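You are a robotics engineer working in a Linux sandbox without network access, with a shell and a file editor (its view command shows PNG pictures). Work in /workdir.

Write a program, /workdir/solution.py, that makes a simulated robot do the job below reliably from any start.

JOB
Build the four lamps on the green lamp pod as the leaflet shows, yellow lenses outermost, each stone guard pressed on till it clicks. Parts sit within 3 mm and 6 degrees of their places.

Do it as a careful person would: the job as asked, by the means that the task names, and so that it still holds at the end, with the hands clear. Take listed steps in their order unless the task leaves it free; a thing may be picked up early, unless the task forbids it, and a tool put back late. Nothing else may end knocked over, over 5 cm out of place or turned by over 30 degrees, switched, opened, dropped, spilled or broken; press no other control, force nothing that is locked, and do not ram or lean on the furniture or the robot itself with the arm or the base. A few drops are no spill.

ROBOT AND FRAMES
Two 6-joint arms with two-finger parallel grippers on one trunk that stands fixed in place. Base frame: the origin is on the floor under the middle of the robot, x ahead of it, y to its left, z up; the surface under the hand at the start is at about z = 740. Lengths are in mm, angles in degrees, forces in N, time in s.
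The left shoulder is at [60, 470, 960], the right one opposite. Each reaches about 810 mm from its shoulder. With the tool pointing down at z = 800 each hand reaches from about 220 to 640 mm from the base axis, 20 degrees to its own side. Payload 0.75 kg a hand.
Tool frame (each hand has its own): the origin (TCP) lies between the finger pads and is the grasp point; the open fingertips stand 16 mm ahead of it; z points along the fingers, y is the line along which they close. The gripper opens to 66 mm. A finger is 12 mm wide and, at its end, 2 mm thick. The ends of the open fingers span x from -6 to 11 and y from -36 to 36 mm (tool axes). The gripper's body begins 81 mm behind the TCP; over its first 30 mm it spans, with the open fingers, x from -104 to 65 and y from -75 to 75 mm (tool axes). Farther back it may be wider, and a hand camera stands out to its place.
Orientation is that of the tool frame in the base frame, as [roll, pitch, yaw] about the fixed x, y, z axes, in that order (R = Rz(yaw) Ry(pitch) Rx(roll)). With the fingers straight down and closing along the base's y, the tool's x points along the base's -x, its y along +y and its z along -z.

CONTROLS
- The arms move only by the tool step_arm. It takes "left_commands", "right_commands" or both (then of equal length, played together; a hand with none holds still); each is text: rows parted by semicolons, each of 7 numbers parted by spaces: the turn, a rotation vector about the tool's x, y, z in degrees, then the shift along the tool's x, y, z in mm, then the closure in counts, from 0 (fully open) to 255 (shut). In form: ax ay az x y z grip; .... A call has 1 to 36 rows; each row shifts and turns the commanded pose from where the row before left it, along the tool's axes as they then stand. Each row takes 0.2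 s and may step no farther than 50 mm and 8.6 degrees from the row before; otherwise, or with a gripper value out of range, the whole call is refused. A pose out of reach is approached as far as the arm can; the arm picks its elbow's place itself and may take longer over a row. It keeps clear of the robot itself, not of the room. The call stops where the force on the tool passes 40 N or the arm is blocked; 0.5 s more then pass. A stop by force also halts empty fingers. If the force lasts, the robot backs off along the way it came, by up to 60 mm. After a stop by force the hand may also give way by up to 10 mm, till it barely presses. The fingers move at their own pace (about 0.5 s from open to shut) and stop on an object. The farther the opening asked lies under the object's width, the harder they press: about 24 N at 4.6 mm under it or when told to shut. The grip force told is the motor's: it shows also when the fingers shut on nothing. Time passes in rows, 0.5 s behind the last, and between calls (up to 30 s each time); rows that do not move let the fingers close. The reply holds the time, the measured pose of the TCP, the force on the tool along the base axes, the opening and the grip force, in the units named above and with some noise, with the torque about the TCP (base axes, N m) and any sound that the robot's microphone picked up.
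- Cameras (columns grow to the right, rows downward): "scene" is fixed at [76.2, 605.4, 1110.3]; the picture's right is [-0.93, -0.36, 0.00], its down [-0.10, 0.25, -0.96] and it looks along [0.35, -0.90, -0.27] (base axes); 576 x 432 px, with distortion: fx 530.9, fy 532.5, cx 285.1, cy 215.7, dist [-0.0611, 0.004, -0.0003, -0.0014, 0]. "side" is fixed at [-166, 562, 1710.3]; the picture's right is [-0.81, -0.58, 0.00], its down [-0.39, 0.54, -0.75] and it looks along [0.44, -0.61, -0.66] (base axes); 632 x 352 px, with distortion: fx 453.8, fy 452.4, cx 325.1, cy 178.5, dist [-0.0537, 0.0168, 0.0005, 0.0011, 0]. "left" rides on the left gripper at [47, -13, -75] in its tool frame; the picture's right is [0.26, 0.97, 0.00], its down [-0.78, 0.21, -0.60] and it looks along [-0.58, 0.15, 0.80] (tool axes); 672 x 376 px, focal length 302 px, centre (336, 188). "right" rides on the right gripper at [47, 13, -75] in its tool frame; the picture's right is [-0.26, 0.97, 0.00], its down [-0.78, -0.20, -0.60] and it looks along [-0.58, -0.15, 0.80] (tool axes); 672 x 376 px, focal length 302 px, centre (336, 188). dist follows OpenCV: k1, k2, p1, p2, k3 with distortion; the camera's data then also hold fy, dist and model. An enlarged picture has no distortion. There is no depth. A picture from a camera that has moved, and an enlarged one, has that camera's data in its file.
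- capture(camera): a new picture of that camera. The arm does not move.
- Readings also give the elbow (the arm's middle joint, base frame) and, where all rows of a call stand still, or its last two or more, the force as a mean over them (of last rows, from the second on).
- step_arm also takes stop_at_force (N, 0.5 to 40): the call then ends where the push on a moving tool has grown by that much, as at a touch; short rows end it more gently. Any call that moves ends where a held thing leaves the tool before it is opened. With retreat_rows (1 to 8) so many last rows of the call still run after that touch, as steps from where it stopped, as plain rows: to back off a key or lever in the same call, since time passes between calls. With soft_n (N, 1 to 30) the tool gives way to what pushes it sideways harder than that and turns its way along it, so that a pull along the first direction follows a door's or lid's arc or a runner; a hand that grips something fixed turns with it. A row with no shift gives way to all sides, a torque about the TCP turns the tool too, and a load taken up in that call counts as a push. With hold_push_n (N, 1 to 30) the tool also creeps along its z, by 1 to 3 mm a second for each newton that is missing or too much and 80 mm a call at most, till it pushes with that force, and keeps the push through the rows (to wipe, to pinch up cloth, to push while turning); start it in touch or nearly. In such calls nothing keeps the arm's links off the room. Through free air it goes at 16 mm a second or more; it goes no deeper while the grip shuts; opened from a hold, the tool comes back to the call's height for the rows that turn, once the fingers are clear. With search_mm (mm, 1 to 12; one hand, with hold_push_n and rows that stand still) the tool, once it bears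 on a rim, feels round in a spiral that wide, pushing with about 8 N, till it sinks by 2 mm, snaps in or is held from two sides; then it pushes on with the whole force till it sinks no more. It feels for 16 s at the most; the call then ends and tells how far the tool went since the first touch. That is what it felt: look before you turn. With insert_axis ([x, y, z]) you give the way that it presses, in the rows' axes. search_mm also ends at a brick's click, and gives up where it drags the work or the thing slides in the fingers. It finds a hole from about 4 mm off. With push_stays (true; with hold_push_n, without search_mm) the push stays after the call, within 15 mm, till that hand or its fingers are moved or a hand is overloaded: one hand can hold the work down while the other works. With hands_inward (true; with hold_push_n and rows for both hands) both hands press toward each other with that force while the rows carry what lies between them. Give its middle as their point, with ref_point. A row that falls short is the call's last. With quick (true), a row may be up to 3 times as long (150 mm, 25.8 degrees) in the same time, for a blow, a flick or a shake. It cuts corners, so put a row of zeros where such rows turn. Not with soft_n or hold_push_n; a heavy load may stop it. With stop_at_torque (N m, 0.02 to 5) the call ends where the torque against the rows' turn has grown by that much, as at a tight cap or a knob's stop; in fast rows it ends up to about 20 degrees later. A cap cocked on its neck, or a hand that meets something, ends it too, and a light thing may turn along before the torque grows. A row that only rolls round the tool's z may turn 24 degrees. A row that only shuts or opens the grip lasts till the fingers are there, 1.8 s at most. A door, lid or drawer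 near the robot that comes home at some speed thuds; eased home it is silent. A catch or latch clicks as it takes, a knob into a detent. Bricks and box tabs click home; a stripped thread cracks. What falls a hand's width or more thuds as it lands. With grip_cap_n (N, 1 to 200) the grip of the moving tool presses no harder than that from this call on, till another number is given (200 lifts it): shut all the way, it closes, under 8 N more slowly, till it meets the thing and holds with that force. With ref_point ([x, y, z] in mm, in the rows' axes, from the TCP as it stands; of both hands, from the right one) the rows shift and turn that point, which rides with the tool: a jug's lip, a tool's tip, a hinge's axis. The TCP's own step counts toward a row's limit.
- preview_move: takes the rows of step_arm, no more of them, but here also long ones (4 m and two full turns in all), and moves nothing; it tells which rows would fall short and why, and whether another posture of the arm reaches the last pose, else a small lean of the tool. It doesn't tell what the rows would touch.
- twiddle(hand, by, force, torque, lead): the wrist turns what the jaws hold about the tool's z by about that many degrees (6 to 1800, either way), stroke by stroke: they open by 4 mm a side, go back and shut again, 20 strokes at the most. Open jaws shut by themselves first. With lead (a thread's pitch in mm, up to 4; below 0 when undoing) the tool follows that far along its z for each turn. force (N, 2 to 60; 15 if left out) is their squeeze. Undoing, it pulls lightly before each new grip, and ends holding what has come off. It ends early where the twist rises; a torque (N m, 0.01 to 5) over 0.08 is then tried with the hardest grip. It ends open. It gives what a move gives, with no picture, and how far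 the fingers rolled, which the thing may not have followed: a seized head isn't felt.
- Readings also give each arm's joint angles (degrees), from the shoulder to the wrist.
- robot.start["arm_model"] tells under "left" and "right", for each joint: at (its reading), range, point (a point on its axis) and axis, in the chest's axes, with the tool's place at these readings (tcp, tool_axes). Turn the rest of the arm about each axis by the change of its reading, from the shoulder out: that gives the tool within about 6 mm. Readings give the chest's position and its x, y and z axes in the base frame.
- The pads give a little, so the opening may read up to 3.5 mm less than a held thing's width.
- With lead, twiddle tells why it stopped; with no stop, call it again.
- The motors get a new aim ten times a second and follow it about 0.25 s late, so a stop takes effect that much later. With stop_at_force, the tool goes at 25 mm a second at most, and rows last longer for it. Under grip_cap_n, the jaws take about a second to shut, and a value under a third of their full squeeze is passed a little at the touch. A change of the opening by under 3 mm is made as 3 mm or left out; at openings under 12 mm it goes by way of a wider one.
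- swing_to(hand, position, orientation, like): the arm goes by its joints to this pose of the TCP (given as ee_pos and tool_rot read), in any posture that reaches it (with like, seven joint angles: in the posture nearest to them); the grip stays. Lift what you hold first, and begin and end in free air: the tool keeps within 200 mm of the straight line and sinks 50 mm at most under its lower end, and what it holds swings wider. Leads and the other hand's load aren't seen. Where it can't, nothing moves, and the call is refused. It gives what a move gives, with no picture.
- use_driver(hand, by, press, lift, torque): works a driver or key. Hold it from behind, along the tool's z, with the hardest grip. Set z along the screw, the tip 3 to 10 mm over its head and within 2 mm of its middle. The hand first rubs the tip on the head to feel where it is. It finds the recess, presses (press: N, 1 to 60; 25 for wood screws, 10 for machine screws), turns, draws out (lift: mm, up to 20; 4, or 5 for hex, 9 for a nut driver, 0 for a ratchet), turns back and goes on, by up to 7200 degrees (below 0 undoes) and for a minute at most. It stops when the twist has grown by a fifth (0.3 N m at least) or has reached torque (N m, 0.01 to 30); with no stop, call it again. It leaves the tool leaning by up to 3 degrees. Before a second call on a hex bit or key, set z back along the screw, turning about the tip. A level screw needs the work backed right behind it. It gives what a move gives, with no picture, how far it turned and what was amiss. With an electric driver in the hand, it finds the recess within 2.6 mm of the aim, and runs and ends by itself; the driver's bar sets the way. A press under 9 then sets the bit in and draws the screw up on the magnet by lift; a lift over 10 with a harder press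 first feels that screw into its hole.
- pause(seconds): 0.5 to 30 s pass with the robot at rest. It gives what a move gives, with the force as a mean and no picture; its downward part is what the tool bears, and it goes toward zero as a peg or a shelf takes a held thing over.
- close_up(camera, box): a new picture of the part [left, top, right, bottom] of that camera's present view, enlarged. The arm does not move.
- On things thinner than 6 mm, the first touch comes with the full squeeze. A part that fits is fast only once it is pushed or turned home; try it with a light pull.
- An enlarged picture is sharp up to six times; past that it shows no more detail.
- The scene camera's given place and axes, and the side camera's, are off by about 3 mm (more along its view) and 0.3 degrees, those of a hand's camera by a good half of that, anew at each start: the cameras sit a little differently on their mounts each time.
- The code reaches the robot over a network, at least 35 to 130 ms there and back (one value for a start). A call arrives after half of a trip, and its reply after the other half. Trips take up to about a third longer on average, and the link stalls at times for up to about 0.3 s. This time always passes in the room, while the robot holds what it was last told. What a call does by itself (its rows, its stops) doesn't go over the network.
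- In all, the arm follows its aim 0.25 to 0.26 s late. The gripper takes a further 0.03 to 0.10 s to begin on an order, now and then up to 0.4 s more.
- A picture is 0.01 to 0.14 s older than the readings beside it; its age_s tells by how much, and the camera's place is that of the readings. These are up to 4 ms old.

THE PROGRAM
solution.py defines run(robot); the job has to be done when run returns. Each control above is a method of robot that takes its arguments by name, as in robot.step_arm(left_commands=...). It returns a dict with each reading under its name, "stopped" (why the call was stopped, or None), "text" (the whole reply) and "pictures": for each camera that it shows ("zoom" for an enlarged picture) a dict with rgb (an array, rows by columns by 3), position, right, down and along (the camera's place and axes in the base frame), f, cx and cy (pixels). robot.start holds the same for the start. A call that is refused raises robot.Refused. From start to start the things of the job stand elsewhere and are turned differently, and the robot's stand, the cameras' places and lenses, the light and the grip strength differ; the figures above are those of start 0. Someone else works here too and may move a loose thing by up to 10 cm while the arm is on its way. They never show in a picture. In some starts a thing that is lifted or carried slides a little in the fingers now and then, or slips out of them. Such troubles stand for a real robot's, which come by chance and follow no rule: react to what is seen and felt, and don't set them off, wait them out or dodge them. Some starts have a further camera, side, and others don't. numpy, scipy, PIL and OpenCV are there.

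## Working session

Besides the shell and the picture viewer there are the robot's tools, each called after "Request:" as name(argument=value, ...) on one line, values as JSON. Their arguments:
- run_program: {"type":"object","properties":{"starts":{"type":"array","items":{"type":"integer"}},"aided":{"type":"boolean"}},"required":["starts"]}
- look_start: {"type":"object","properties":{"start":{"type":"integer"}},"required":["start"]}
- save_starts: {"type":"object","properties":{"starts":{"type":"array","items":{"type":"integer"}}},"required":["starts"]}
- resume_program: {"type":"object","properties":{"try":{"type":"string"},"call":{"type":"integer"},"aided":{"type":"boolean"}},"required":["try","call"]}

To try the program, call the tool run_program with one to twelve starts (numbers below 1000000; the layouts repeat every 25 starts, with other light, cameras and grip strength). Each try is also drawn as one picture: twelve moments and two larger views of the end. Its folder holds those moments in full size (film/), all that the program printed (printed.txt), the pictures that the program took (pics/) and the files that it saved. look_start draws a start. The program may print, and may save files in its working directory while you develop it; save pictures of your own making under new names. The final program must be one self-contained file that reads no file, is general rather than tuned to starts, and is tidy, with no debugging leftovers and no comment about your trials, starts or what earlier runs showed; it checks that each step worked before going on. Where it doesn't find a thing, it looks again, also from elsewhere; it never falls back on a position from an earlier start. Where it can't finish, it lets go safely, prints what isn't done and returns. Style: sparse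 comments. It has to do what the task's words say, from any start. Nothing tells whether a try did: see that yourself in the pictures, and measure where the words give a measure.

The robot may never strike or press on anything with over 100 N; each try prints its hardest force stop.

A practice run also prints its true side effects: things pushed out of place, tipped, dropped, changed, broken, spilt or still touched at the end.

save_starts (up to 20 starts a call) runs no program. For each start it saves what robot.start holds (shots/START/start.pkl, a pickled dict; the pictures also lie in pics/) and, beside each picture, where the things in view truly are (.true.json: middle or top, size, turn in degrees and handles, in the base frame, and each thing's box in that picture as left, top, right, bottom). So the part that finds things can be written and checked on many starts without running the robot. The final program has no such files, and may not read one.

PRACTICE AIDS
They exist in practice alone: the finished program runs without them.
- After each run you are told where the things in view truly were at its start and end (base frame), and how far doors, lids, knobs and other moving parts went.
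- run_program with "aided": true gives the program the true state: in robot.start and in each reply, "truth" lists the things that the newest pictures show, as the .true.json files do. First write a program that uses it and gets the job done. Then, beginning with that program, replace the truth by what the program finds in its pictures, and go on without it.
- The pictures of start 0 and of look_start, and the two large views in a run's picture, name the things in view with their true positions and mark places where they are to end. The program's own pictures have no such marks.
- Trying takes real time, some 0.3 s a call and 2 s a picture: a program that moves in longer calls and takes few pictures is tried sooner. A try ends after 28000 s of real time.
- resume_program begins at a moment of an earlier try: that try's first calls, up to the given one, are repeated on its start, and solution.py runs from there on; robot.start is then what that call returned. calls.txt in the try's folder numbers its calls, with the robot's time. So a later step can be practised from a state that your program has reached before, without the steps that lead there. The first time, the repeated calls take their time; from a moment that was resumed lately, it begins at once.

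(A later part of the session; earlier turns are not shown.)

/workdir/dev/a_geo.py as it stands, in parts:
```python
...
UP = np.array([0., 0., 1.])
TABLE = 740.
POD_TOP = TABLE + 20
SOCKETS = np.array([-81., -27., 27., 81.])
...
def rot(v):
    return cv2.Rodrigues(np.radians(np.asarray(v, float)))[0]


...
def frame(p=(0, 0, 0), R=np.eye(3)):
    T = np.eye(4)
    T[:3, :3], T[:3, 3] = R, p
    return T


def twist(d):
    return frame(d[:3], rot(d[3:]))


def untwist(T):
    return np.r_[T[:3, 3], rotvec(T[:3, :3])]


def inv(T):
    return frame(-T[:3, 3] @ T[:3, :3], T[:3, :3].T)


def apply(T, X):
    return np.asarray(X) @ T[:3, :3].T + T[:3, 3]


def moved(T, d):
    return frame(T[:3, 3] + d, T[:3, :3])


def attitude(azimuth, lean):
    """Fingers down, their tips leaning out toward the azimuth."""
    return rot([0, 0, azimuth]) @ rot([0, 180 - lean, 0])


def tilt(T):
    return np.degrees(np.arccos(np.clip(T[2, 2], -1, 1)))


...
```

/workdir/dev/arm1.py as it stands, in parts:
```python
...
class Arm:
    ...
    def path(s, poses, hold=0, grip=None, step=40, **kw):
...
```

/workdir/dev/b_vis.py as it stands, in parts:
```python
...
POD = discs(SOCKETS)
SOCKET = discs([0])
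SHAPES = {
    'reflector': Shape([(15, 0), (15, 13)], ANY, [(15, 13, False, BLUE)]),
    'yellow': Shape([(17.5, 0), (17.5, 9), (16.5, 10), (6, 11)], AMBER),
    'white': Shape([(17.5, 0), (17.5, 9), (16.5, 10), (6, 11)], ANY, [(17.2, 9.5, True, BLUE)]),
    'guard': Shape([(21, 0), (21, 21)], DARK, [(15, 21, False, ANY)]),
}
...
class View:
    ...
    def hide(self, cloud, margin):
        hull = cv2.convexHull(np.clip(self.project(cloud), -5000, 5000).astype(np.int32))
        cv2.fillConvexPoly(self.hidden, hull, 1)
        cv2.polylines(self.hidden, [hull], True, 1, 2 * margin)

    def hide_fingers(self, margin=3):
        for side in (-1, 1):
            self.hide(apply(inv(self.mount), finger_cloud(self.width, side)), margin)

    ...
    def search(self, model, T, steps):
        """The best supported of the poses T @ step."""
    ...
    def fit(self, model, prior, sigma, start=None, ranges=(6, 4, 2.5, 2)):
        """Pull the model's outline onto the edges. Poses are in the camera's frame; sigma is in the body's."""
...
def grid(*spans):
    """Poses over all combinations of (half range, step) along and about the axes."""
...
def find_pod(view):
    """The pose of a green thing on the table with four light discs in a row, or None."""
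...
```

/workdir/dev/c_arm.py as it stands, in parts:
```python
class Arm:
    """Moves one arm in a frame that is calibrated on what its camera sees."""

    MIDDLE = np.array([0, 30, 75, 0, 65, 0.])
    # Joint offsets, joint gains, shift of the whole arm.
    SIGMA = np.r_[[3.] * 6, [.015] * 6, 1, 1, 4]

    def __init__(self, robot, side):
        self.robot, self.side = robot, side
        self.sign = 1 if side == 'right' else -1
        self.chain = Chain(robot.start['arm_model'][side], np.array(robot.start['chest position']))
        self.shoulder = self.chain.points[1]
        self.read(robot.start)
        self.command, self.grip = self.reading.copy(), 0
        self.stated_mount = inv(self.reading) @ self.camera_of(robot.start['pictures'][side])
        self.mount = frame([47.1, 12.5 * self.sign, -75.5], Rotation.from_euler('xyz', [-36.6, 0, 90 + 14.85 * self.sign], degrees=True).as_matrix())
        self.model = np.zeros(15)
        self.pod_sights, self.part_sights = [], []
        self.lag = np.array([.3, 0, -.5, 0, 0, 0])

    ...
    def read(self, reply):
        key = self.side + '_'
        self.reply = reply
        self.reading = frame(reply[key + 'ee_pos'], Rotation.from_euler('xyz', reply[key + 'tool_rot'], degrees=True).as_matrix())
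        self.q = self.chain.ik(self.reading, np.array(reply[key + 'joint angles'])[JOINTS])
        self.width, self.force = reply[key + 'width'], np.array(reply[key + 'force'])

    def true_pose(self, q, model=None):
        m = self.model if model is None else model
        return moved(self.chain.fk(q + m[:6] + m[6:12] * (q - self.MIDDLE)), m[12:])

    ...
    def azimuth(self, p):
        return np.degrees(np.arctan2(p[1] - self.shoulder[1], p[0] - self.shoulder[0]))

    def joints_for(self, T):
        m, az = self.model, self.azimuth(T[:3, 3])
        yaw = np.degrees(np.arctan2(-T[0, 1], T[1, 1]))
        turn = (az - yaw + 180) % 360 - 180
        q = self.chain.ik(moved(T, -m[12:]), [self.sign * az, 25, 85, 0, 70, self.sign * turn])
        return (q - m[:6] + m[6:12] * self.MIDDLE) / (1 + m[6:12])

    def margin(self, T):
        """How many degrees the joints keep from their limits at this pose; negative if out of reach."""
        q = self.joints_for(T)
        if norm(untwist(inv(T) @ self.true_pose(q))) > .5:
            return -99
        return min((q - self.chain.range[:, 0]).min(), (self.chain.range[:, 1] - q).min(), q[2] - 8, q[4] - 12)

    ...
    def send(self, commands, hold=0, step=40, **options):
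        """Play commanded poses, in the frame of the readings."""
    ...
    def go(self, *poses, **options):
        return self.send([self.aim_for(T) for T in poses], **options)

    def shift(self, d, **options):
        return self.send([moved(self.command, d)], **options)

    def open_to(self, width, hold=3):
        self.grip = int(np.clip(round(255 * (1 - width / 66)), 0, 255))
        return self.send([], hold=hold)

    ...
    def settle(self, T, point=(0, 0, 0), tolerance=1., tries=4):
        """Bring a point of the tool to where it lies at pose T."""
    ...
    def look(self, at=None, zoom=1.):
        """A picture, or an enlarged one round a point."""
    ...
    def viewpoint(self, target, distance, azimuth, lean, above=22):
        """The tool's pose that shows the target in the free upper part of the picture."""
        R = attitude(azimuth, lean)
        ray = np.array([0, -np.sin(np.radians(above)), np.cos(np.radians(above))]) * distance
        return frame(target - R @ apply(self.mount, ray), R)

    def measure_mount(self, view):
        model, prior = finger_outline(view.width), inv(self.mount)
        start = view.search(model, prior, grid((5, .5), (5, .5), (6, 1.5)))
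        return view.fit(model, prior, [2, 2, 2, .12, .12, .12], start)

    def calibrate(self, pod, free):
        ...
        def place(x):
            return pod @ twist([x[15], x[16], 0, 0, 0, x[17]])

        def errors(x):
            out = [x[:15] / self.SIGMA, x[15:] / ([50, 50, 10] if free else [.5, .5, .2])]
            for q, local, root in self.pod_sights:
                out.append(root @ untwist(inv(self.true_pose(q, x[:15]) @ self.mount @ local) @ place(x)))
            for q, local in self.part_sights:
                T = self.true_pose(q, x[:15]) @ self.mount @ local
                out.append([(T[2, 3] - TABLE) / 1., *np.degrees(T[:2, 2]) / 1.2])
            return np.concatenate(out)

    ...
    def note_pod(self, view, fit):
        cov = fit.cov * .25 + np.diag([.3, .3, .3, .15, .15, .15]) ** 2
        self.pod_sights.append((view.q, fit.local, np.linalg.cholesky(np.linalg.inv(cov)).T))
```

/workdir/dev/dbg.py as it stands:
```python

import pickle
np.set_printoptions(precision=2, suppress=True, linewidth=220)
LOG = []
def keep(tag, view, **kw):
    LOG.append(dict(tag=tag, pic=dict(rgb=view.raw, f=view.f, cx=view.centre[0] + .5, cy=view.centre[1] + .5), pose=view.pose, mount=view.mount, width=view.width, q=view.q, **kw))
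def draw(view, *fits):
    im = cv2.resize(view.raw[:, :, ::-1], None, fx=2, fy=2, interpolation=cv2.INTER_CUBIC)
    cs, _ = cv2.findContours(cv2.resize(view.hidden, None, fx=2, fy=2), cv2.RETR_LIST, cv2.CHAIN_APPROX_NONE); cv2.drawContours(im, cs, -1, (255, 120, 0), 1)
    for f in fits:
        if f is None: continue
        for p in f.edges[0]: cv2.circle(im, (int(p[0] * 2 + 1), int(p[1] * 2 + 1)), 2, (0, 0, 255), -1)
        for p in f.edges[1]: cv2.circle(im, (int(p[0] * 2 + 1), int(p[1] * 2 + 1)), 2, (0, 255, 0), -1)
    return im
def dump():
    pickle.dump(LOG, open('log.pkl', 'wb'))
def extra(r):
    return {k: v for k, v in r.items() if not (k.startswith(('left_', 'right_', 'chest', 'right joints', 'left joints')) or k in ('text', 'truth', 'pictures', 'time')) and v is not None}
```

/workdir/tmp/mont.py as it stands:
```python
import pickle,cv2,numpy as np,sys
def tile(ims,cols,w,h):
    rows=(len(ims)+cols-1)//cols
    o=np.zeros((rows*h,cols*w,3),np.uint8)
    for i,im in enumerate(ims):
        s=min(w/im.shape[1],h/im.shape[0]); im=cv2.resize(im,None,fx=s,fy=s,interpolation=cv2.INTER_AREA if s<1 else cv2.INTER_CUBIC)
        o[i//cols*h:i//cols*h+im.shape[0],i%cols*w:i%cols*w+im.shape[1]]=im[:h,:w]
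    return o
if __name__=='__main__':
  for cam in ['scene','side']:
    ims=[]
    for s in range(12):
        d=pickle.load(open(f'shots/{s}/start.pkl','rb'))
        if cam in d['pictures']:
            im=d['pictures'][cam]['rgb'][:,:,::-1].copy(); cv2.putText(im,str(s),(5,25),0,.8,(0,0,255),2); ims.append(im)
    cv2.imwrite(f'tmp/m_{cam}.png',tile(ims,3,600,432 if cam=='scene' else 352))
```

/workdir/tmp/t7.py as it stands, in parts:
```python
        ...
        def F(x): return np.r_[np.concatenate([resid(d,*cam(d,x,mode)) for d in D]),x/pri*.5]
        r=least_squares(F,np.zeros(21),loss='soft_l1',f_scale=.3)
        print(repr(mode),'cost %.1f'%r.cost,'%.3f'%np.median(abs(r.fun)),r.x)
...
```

```bash
cd /workdir; python - <<'E'
s=open('dev/c_arm.py').read()
s=s.replace("""    # Joint offsets, joint gains, shift of the whole arm.
    SIGMA = np.r_[[3.] * 6, [.015] * 6, 1, 1, 4]""","""    # Joint offsets, joint gains, shift of the whole arm, shift and turn of the hand.
    SIGMA = np.r_[[3.] * 6, [.01] * 6, 1, 1, 4, 1, 1, 1, .2, .2, .2]""")
s=s.replace("np.zeros(15)","np.zeros(21)")
s=s.replace("(q - self.MIDDLE)), m[12:])","(q - self.MIDDLE)), m[12:15]) @ twist(m[15:21])")
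s=s.replace("moved(T, -m[12:])","moved(T @ inv(twist(m[15:])), -m[12:15])")
s=s.replace("twist([x[15], x[16], 0, 0, 0, x[17]])","twist([x[21], x[22], 0, 0, 0, x[23]])").replace("x[:15]","x[:21]").replace("x[15:] /","x[21:] /")
open('dev/c_arm.py','w').write(s)
E
cat > dev/e1.py <<'E'

def calibrate(A):
    pod = None
    for x in (520, 600, 440, 680):
        A.go(A.viewpoint([x, -160, POD_TOP], 340, 0, 8), hold=3)
        v = A.look()
        m = A.measure_mount(v)
        if m.cover > .6: A.mount = inv(m.local); v.mount = A.mount; v.pose = A.pose @ A.mount
        v.hide_fingers(); f = find_pod(v); keep('pod0', v)
        if f: break
    A.note_pod(v, f); pod = A.calibrate(frame([*f.p[:2], POD_TOP]), True)
    for d, az, lean in ((260, -15, 15), (230, 25, 10), (240, 55, 20), (170, 40, 32), (170, 10, 20), (300, 30, -5)):
        T = A.viewpoint(pod[:3, 3], d, az, lean)
        if A.margin(T) < 2: print('skip', d, az, lean); continue
        A.go(T, hold=3); v = A.look(pod[:3, 3], d / 150); v.hide_fingers(); keep('pod', v, pod=pod)
        prior = inv(v.pose) @ pod
        f = v.fit(POD, prior, [10, 10, 10, 3, 3, 3], v.search(POD, prior, grid((20, 1), (20, 1))))
        print('pod', untwist(inv(pod) @ f.world), round(f.cover, 2), round(f.seen, 2))
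        if f.cover > .6: A.note_pod(v, f); pod = A.calibrate(pod, True)
    print(A.model[:6], untwist(pod))
    return pod

GRIP = {'reflector': (11.5, 2), 'yellow': (12.5, 1.5), 'white': (12.5, 1.5), 'guard': (9, 7)}
def grasp_pose(kind, p, az, lean):
    depth, gap = GRIP[kind]; R = attitude(az, lean)
    pad = np.array([3, 0, depth]); low = min((R @ ([x, 0, 15.7] - pad))[2] for x in (-1.3, 8.35))
    return frame(p + (gap - low) * UP - R @ pad, R)
N = [0]
def save(tag, v, *fits):
    N[0] += 1; cv2.imwrite('d%03d_%s.jpg' % (N[0], tag), draw(v, *fits))

def pick(A, kind, guess, lean):
    S = SHAPES[kind]; az = A.azimuth(guess)
    A.grip = int(255 * (1 - (2 * S.radius + 18) / 66))
    A.go(A.viewpoint(guess, 150, az, lean, 18), hold=3)
    v = A.look(guess, 2); v.hide_fingers(); prior = inv(v.pose) @ frame(guess)
    st = v.search(S, prior, grid((24, 1), (24, 1)))
    f = v.fit(S, st, [10, 10, 2, .7, .7, .01]); keep('see_' + kind, v, world=f.world); save('see_' + kind, v, f)
    print(kind, 'seen', untwist(f.world), round(f.cover, 2), round(f.seen, 2))
    G = grasp_pose(kind, np.r_[f.p[:2], TABLE], az, lean); up = S.height + 6 - GRIP[kind][1]
    A.trace = []; A.settle(moved(G, up * UP), tolerance=1.2); print('  settle', *A.trace, A.lag)
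    A.shift(-up * UP, step=6, hold=2); print('  down err', A.pose[:3, 3] - G[:3, 3], A.force)
    v = A.look(f.p, 2); v.hide_fingers(); f2 = v.fit(S, inv(v.pose) @ f.world, [3, 3, 2, .7, .7, .01]); keep('at_' + kind, v, world=f2.world); save('at_' + kind, v, f2)
    print('  at', untwist(f2.world), round(f2.cover, 2))
    A.open_to(0, 5); print('  grip', A.width, A.reply['right_grasp_force'], extra(A.reply))
    held = inv(A.pose) @ frame(f2.p, rot([0, 0, az])); held[1, 3] = 0
    A.shift(70 * UP, step=20, hold=2)
    v = A.look(apply(A.pose @ held, [0, 0, 0]), 2); v.hide_fingers(); h = see_held(v, S, held); keep('held_' + kind, v, world=h.world); save('held_' + kind, v, h)
    print('  held', untwist(inv(held) @ A.mount @ h.local), round(h.cover, 2), round(h.seen, 2), A.width, np.sqrt(np.diag(h.cov)))
    return A.mount @ h.local

def see_held(v, S, held):
    prior = inv(v.mount) @ held
    return v.fit(S, prior, [3, .7, 3, .7, 5, .01], v.search(S, prior, grid((4, .5), (0, 1), (4, .5), (0, 1), (6, 3))))

def place(A, kind, held, pod, k, lean, below, base, top, seat, err=(0, 0)):
    S = SHAPES[kind]; B = SOCKET if below is None else SHAPES[below]
    c = apply(pod, [0, SOCKETS[k], 0]); az = A.azimuth(c)
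    def pose(p): return frame(p, rot([0, 0, az])) @ inv(held)
    A.go(pose(c + (top + 28) * UP), hold=3)
    def both(tag, c):
        nonlocal held
        v = A.look(apply(A.pose @ held, [0, 0, -5]), 1.8); v.hide_fingers(); h = see_held(v, S, held); d = untwist(inv(held) @ A.mount @ h.local); held = A.mount @ h.local
        v.hide(apply(h.local, S.cloud), 3); prior = inv(v.pose) @ frame(c + base * UP)
        t = v.fit(B, prior, [3, 3, 1, .5, .5, .01], v.search(B, prior, grid((4, .5), (4, .5)))); keep(tag + kind, v, world=h.world, target=t.world, below=below); save(tag + kind, v, h, t)
        print('  ' + tag, 'held d', d, round(h.cover, 2), 'target', t.p - c - base * UP, round(t.cover, 2), round(t.seen, 2), 'rel', h.p - t.p, 'tilt %.1f' % tilt(h.world))
        return t.p - base * UP
    c = both('over_', c)
    e = rot([0, 0, az]) @ [*err, 0]
    A.trace = []; A.settle(pose(c + e + (top + 5) * UP), held[:3, 3], .6); print('  settle', *A.trace)
    both('hover_', c); f0 = A.force
    A.shift(-(top + 5 - seat + 4) * UP, step=3, hold=2); print('  down', apply(A.pose, held[:3, 3]) - c, A.force - f0, extra(A.reply))
    both('down_', c)
    if kind == 'guard':
        for i in range(6):
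            A.shift(-9 * UP, step=5, hold=2); print('  press', apply(A.pose, held[:3, 3]) - c, A.force - f0, A.width, extra(A.reply))
        both('pressed_', c)
        A.shift(50 * UP, step=12, hold=1); print('  relax', apply(A.pose, held[:3, 3]) - c, A.force - f0)
    A.open_to(2 * S.radius + 12); print('  open', extra(A.reply))
    A.shift(50 * UP, step=15, hold=2)
    v = A.look(c + seat * UP, 2); v.hide_fingers(); prior = inv(v.pose) @ frame(c + seat * UP)
    f = v.fit(S, prior, [3, 3, 3, 4, 4, .01], v.search(S, prior, grid((5, .5), (5, .5), (6, 1)))); keep('set_' + kind, v, world=f.world); save('set_' + kind, v, f)
    print('  set', f.p - c, 'tilt %.1f' % tilt(f.world), round(f.cover, 2))

def run(robot):
    R, L = Arm(robot, 'right'), Arm(robot, 'left')
    truth = robot.start['truth']
    try:
        L.send([frame([350, 330, 1000], attitude(0, 0))])
        pod = calibrate(R)
        px = [t['centre'][0] + 98 for t in truth if t['name'] == 'red terminal'][0]
        def nearest(name):
            t = min((t for t in truth if t['name'] == name), key=lambda t: abs(np.hypot(t['centre'][0] - 60, t['centre'][1] + 470) - 480)); truth.remove(t)
            return apply(pod, [t['centre'][0] - px, t['centre'][1] + 160, -20])
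        for kind, name, k, below, base, top, seat in (('reflector', 'reflector', 0, None, 0, 10, 0), ('reflector', 'reflector', 1, None, 0, 10, 0),
                ('yellow', 'yellow lamp lens', 0, 'reflector', 0, 13, 8), ('white', 'white lamp lens', 1, 'reflector', 0, 13, 8), ('guard', 'stone guard', 0, 'yellow', 8, 21, 4)):
            held = pick(R, kind, nearest(name), 22)
            place(R, kind, held, pod, k, 22, below, base, top, seat)
    finally:
        dump()
E
cat dev/a_geo.py dev/b_vis.py dev/c_arm.py dev/dbg.py dev/e1.py > solution.py
```

```text
(no output)
```

Request:
run_program(starts=[4], aided=true)

```text
start 4: the program ran to its end; ended at 175 s after 121 calls; force stops 1, the hardest at 40 N; side effects: none; picture: runs/009_start4/film.png
truly, at the start (base frame, mm): reflector middle [382.0, 39.0, 746.0], turned 91.0 degrees; yellow lamp lens middle [503.0, -363.0, 746.0], turned 85.0 degrees; reflector middle [336.0, -185.0, 746.0], turned 91.0 degrees; white lamp lens middle [254.0, -165.0, 746.0], turned -104.0 degrees; reflector middle [313.0, 82.0, 746.0], turned -53.0 degrees; white lamp lens middle [351.0, -41.0, 746.0], turned -151.0 degrees; reflector middle [357.0, -390.0, 746.0], turned -179.0 degrees; yellow lamp lens middle [436.0, -6.0, 746.0], turned 171.0 degrees; stone guard middle [406.0, -134.0, 750.0], turned -66.0 degrees; stone guard middle [374.0, -303.0, 750.0], turned -12.0 degrees; stone guard middle [436.0, -224.0, 750.0], turned 84.0 degrees; stone guard middle [300.0, -413.0, 750.0], turned -94.0 degrees; red terminal middle [417.0, 145.0, 767.0], turned -90.0 degrees; black terminal middle [463.0, 145.0, 767.0], turned -90.0 degrees; lamp pod middle [515.0, -160.0, 755.0], turned -90.0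 degrees; terminal board middle [462.0, 145.0, 746.0], turned -90.0 degrees
truly, at the end (base frame, mm): reflector middle [544.0, -165.0, 766.0], turned 73.0 degrees; yellow lamp lens middle [553.0, -217.0, 772.0], turned 98.0 degrees; reflector middle [553.0, -218.0, 766.0], turned 74.0 degrees; white lamp lens middle [254.0, -165.0, 746.0], turned -104.0 degrees; reflector middle [313.0, 82.0, 746.0], turned -53.0 degrees; white lamp lens middle [544.0, -164.0, 772.0], turned -168.0 degrees; reflector middle [357.0, -390.0, 746.0], turned -179.0 degrees; yellow lamp lens middle [436.0, -6.0, 746.0], turned 171.0 degrees; stone guard middle [311.0, -127.0, 750.0], turned -68.0 degrees; stone guard middle [374.0, -303.0, 750.0], turned -12.0 degrees; stone guard middle [436.0, -224.0, 750.0], turned 84.0 degrees; stone guard middle [300.0, -413.0, 750.0], turned -94.0 degrees; lamp pod middle [540.0, -138.0, 755.0], turned -81.0 degrees; leaflet middle [730.0, -163.0, 873.0], turned -106.0 degrees; green cell middle [405.0, 315.0, 759.0], turned -90.0 degrees; green cell middle [405.0, 361.0, 759.0], turned -90.0 degrees
.36 -0.  ] 0.58 0.82 34.0 [0.38 0.15 0.34 0.49 0.4  0.01]
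  over_ held d [-1.17  0.32  1.25  0.38  3.16  0.  ] 0.77 target [ 2.17  2.66 -2.56] 0.52 0.7 rel [-6.24  4.78 46.04] tilt 3.0
  settle [ 0.2  -1.57 -0.7 ] [-0.25  0.33 -0.22]
  hover_ held d [ 0.69 -0.14 -0.8   0.27 -2.74 -0.  ] 0.66 target [ 0.15 -0.26  0.07] 0.62 0.38 rel [ 0.51  0.18 17.89] tilt 3.0
  down [ 4.15  2.07 10.51] [1.3 0.5 6.8] {}
  down_ held d [-3.07  0.12 -2.98 -0.02  7.06 -0.  ] 0.35 target [-0.05 -0.25  0.46] 0.74 0.22 rel [1.34 1.   7.43] tilt 3.4
  open {}
  set [1.33 1.45 9.06] tilt 0.6 0.33
guard seen [ 430.16 -107.92  739.29    0.01    0.13    0.  ] 0.08 0.88
  settle [-1.21  0.01  0.13] [0.2  0.2  0.23] [ 0.52  0.07 -0.38  0.22 -0.26  0.2 ]
  down err [-0.7   0.62  1.89] [-3.  -4.   2.5]
  at [ 430.16 -107.92  739.29    0.01    0.13    0.  ] 0.0
  grip 0.0 24.0 {}
  held [ 4.32  0.15  2.95 -0.04  2.33 -0.  ] 0.05 0.32 0.0 [1.36 0.63 2.32 0.7  4.67 0.01]
  over_ held d [ 3.89  0.08  3.88 -0.03  3.69 -0.  ] 0.0 target [2.94 3.72 0.78] 0.3 0.74 rel [-0.89  3.54 36.54] tilt 4.5
  settle [ 0.46 -1.31 -0.8 ] [ 0.07 -0.78  0.44] [ 0.53  0.41 -1.5 ] [1.06 0.32 0.62]
  hover_ held d [ 0.08  0.    0.07 -0.    0.06 -0.  ] 0.03 target [3.97 2.84 0.58] 0.32 0.43 rel [-4.9  -3.02 17.49] tilt 0.1
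  down [ 8.07  4.27 14.23] [-3.1 -1.1 13.7] {}
  down_ held d [ 2.87  0.06  2.85 -0.    1.68  0.  ] 0.19 target [ 8.2   3.62 -1.32] 0.83 0.49 rel [ 2.15  1.89 11.18] tilt 0.4
  press [15.69  8.44 17.25] [-6.3 -3.5 19.4] 0.0 {}
  press [20.36 10.9  17.2 ] [-7.5 -4.7 25.6] 0.0 {}
  press [25.12 13.48 17.39] [-8.7 -4.5 31.7] 0.0 {}
  press [28.75 16.09 18.01] [ 5.2  2.8 -1.3] 0.4 {'stopped': 'stopped in row 3 (right hand): the force on the tool passed its limit at 40 N (the readings are from after the stop); the commanded pose is now the measured one', 'stops so far': '1, the hardest at 40 N', 'stopped in row 3 (right hand)': 'the force on the tool passed its limit at 40 N (the readings are from after the stop); the commanded pose is now the measured one'}
  press [30.3  16.76 18.12] [-1.4 -1.   5.4] 0.1 {'stops so far': '1, the hardest at 40 N'}
  press [35.87 19.86 18.15] [-4.1 -1.9 12.2] 0.1 {'stops so far': '1, the hardest at 40 N'}
  pressed_ held d [ 0.2  -0.07  0.45  0.03 -0.1  -0.  ] 0.15 target [ 0.33 -0.02  0.06] 0.02 0.58 rel [34.97 19.91 11.22] tilt 6.9
  relax [24.49 14.19 42.94] [10.5  7.8 -7.6]
  open {'stops so far': '1, the hardest at 40 N'}
  set [-3.27 -1.33  1.07] tilt 1.1 0.28
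```

```bash
cd /workdir; head -60 runs/009_start4/printed.txt | cut -c1-200; ls runs/009_start4 | tr '\n' ' '; cat > tmp/m.py <<'E'
import sys,glob; sys.path[:0]=['/workdir/tmp']
from mont import *
run=sys.argv[1]; fs=[]
for a in sys.argv[2:]: fs+=sorted(glob.glob(f'/workdir/runs/{run}/{a}'))
ims=[]
for f in fs:
    im=cv2.imread(f); cv2.putText(im,f.split('/')[-1][:-4],(8,im.shape[0]//14),0,im.shape[0]/500,(255,255,255),2); ims.append(im)
n=len(ims); cols=1 if n==1 else 2 if n<=6 else 3 if n<=12 else 4; w=[0,1344,800,600,480][cols]
cv2.imwrite('/workdir/tmp/a.png',tile(ims,cols,w,int(w*.56)))
E
python tmp/m.py 009_start4 'd00[1-7]*' 'd01[5-9]*'
```

```text
pod [ 2.8  -2.61 -0.63 -0.43  1.06 -0.57] 1.0 0.9
pod [ 0.89  0.23  0.64 -0.06 -0.08 -0.07] 1.0 0.94
pod [-0.95 -0.8  -0.28 -0.11  0.31  0.04] 1.0 0.83
pod [-0.29 -0.08 -0.08  0.02  0.23  0.06] 0.97 0.76
pod [ 0.09 -0.2   0.1  -0.05 -0.04 -0.04] 1.0 1.0
pod [ 0.1   0.14 -0.56 -0.2  -0.36  0.02] 1.0 1.0
[ 0.01  0.33  0.11  1.01 -1.11  2.02] [ 514.84 -158.02  760.      0.      0.      0.05]
reflector seen [ 339.38 -182.47  736.86   -0.57    1.27   -0.  ] 0.47 1.0
  settle [-2.24  0.37 -2.69] [-0.6   0.37  0.3 ] [ 0.45  0.22 -0.28  1.19 -0.41 -0.82]
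  down err [ 0.29 -0.32 -0.38] [-1.9 -4.3  3.9]
  at [ 338.36 -183.43  738.94   -1.45    1.63    0.01] 0.54
  grip 28.5 30.7 {}
  held [-0.56 -0.19  0.59  0.03  2.22  0.  ] 0.79 0.71 28.5 [0.2  0.09 0.16 0.43 0.24 0.01]
  over_ held d [ 0.05 -0.   -0.25  0.18  0.64  0.  ] 0.64 target [0.38 0.26 0.23] 1.0 1.0 rel [-4.28  9.17 36.26] tilt 0.8
  settle [ 1.44 -2.25  0.5 ] [-0.43  0.36 -0.32]
  hover_ held d [ 0.32 -0.23 -0.38  0.01 -0.11 -0.  ] 0.62 target [ 0.06 -0.14 -0.09] 1.0 0.6 rel [ 0.13 -0.5  15.39] tilt 0.5
  down [ 2.21  0.94 -1.56] [-0.4 -1.2  3.2] {}
  down_ held d [-0.06  0.09  0.05 -0.13  0.13  0.  ] 0.61 target [0.02 0.46 0.03] 0.87 0.31 rel [ 1.61  0.7  -0.82] tilt 0.3
  open {}
  set [ 0.56  1.18 -3.02] tilt 3.3 0.75
reflector seen [383.42  41.9  735.94  -1.07   0.38  -0.  ] 0.51 1.0
  settle [-0.95  1.41  3.2 ] [ 0.36 -0.12 -0.29] [ 0.46 -0.02 -0.29  0.36 -0.36  0.08]
  down err [-0.45 -0.01  0.89] [-4.2 -7.6  3.6]
  at [382.95  40.61 737.64  -2.08   0.46   0.  ] 0.57
  grip 28.9 30.8 {}
  held [-0.19 -0.24  0.17  0.23  2.46  0.  ] 0.65 0.74 28.9 [0.21 0.09 0.18 0.42 0.26 0.01]
  over_ held d [-0.19  0.02  0.12 -0.    0.49  0.  ] 0.6 target [-0.61  0.22  0.01] 1.0 0.85 rel [-1.09  5.23 31.86] tilt 1.3
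  settle [ 1.09 -1.16 -1.48] [-0.03  0.97  0.61] [-0.12 -0.44 -0.18]
  hover_ held d [ 0.3  -0.08 -0.21 -0.13 -0.6  -0.  ] 0.57 target [-0.15  0.09  0.06] 1.0 0.6 rel [ 0.02  0.39 15.49] tilt 0.7
  down [ 2.18  1.93 -1.3 ] [ 0.1 -0.5  3.2] {}
  down_ held d [-0.13 -0.05  0.04 -0.1   0.28  0.  ] 0.66 target [0.18 0.8  0.08] 0.85 0.27 rel [ 1.42  0.93 -0.73] tilt 0.7
  open {}
  set [ 2.24  1.92 -2.99] tilt 3.3 0.62
yellow seen [ 503.39 -360.48  739.83    0.22    0.65   -0.  ] 0.97 1.0
  settle [-0.26 -1.13 -1.03] [ 0.38  0.25 -0.49 -0.19 -0.27  0.42]
  down err [0.9  1.39 2.74] [-4.1 -1.5  3. ]
  at [ 503.28 -360.74  740.36    0.21    1.33    0.  ] 0.93
  grip 34.0 31.1 {}
  held [ 1.19  0.07 -0.18  0.4   0.68  0.  ] 0.97 0.82 34.0 [0.26 0.08 0.23 0.41 0.46 0.01]
  over_ held d [-0.03  0.11 -0.01  0.41  0.18 -0.  ] 0.98 target [ 0.79  2.16 -2.03] 0.56 0.73 rel [-1.05 -0.98 44.04] tilt 0.3
  settle [-1.23  0.26 -0.3 ] [ 1.46 -0.21  1.1 ] [-0.46 -0.23 -0.99]
  hover_ held d [-0.11 -0.07  0.18 -0.18 -0.41  0.  ] 0.95 target [0.71 0.06 0.58] 0.74 0.39 rel [-0.41 -0.03 18.88] tilt 0.3
  down [ 3.54  2.23 10.61] [2.3 1.2 4.7] {}
  down_ held d [-1.82 -0.21  0.05 -0.87 17.7  -0.02] 0.92 target [0.8  0.04 1.09] 0.78 0.31 rel [0.6  1.12 9.95] tilt 16.8
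  open {}
  set [ 0.94  0.78 11.77] tilt 16.7 0.99
white seen [350.55 -40.98 740.41   0.64  -0.44   0.  ] 0.72 1.0
  settle [-1.7   2.36  2.24] [ 0.64  0.32 -0.64] [ 0.42  0.09 -0.45  0.89 -0.46 -0.36]
  down err [-0.21  0.74  0.85] [-4.1 -6.8  3.1]
  at [350.47 -41.1  740.2    0.54  -0.4   -0.  ] 0.77
  grip 34.0 30.9 {}
  held [ 2.77 -0.14 -1.85  0.16 -2.36 -0.  ] 0.58 0.82 34.0 [0.38 0.15 0.34 0.49 0.4  0.01]
  over_ held d [-1.17  0.32  1.25  0.38  3.16  0.  ] 0.77 target [ 2.17  2.66 -2.56] 0.52 0.7 rel [-6.24  4.78 46.04] tilt 3.0
  settle [ 0.2  -1.57 -0.7 ] [-0.25  0.33 -0.22]
  hover_ held d [ 0.69 -0.14 -0.8   0.27 -2.74 -0.  ] 0.66 target [ 0.15 -0.26  0.07] 0.62 0.38 rel [ 0.51  0.18 17.89] tilt 3.0
  down [ 4.15  2.07 10.51] [1.3 0.5 6.8] {}
  down_ held d [-3.07  0.12 -2.98 -0.02  7.06 -0.  ] 0.35 target [-0.05 -0.25  0.46] 0.74 0.22 rel [1.34 1.   7.43] tilt 3.4
  open {}
  set [1.33 1.45 9.06] tilt 0.6 0.33
guard seen [ 430.16 -107.92  739.29    0.01    0.13    0.  ] 0.08 0.88
calls.txt d001_see_reflector.jpg d002_at_reflector.jpg d003_held_reflector.jpg d004_over_reflector.jpg d005_hover_reflector.jpg d006_down_reflector.jpg d007_set_reflector.jpg d008_see_reflector.jpg d009_at_reflector.jpg d010_held_reflector.jpg d011_over_reflector.jpg d012_hover_reflector.jpg d013_down_reflector.jpg d014_set_reflector.jpg d015_see_yellow.jpg d016_at_yellow.jpg d017_held_yellow.jpg d018_over_yellow.jpg d019_hover_yellow.jpg d020_down_yellow.jpg d021_set_yellow.jpg d022_see_white.jpg d023_at_white.jpg d024_held_white.jpg d025_over_white.jpg d026_hover_white.jpg d027_down_white.jpg d028_set_white.jpg d029_see_guard.jpg d030_at_guard.jpg d031_held_guard.jpg d032_over_guard.jpg d033_hover_guard.jpg d034_down_guard.jpg d035_pressed_guard.jpg d036_set_guard.jpg film film.png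 log.pkl pics printed.txt solution.py 
```

View /workdir/tmp/a.png

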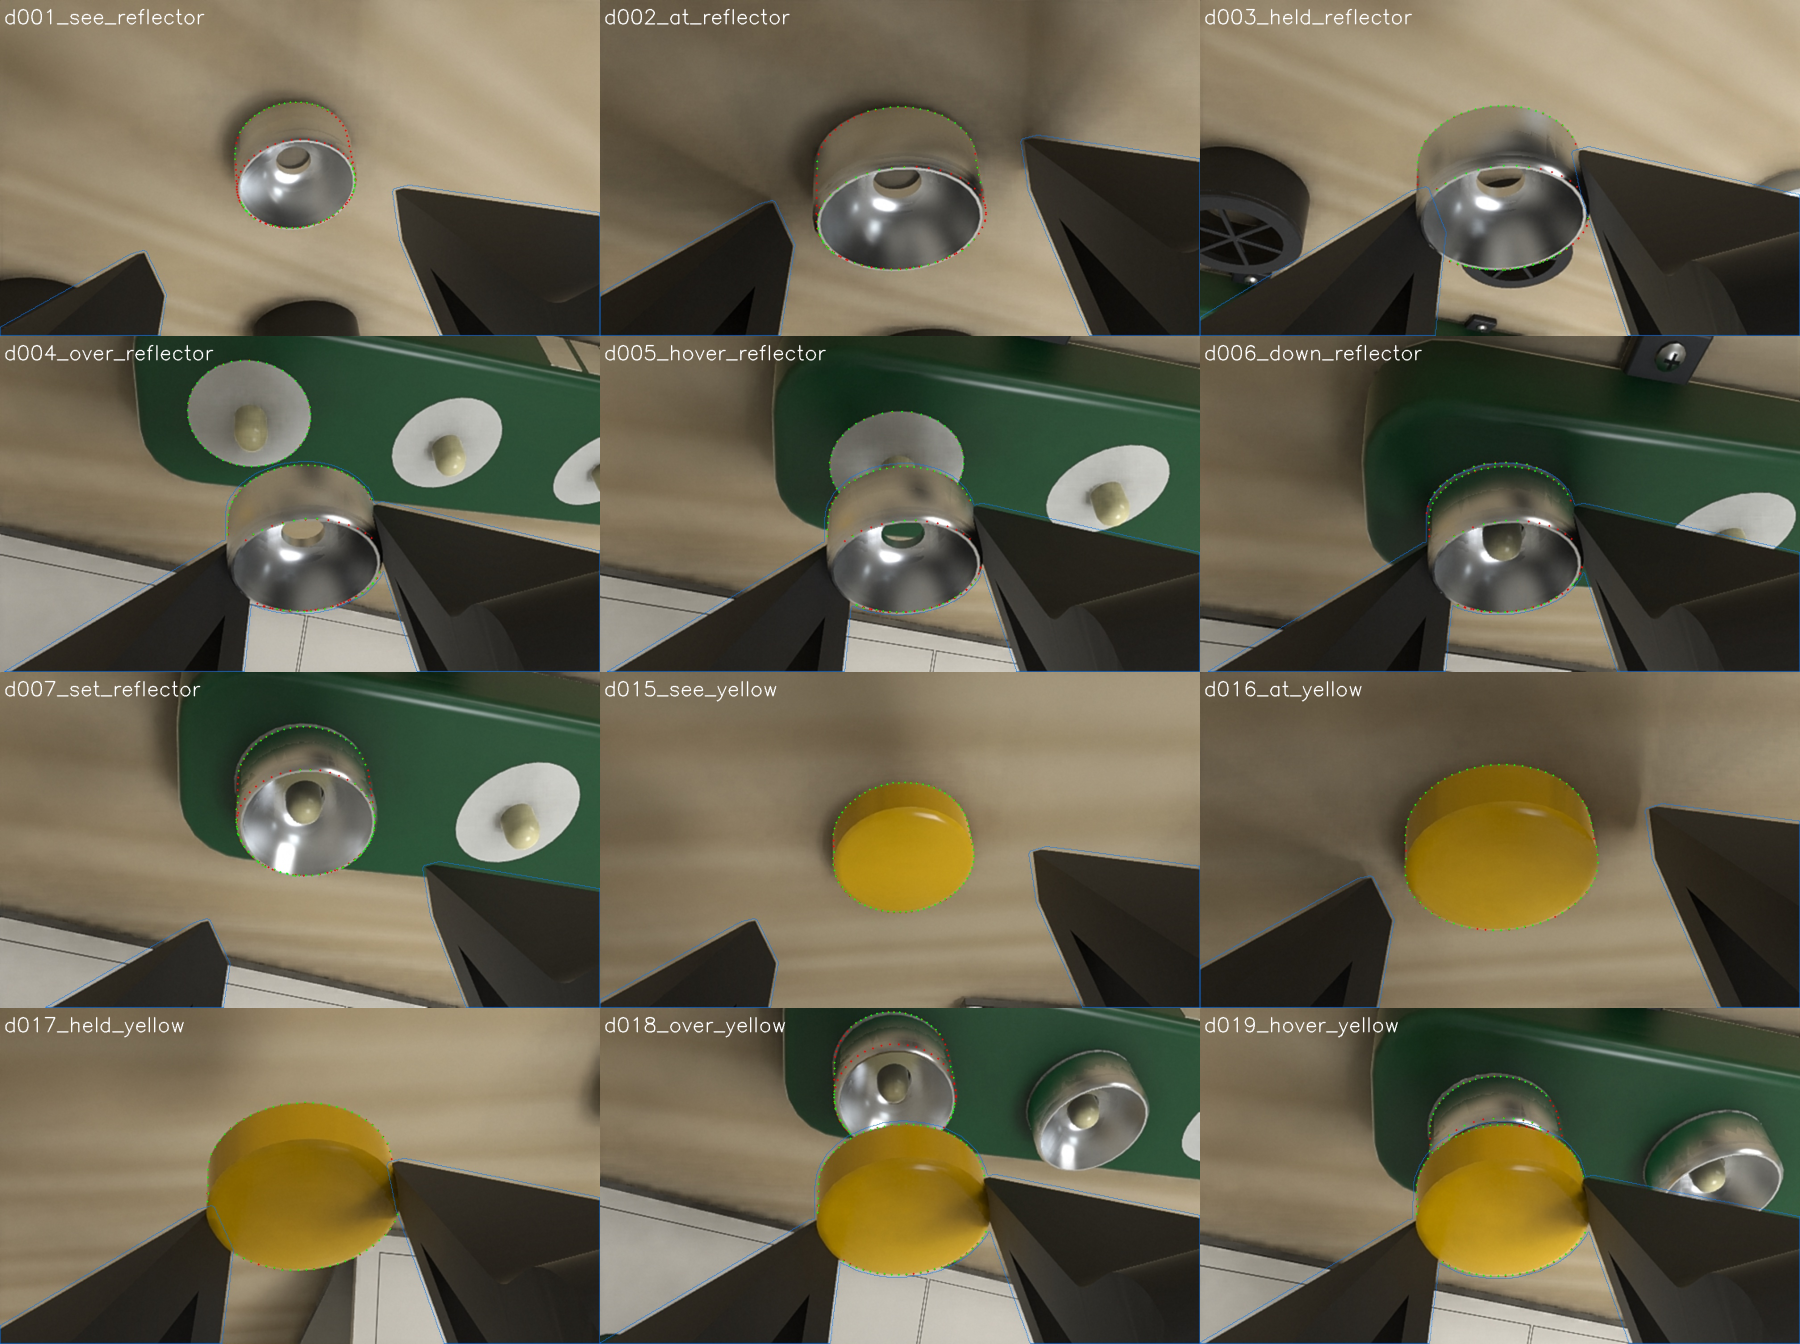

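```bash
cd /workdir; python tmp/m.py 009_start4 'd02[0-9]*' 'd03[26]*'
```

```text
(no output)
```

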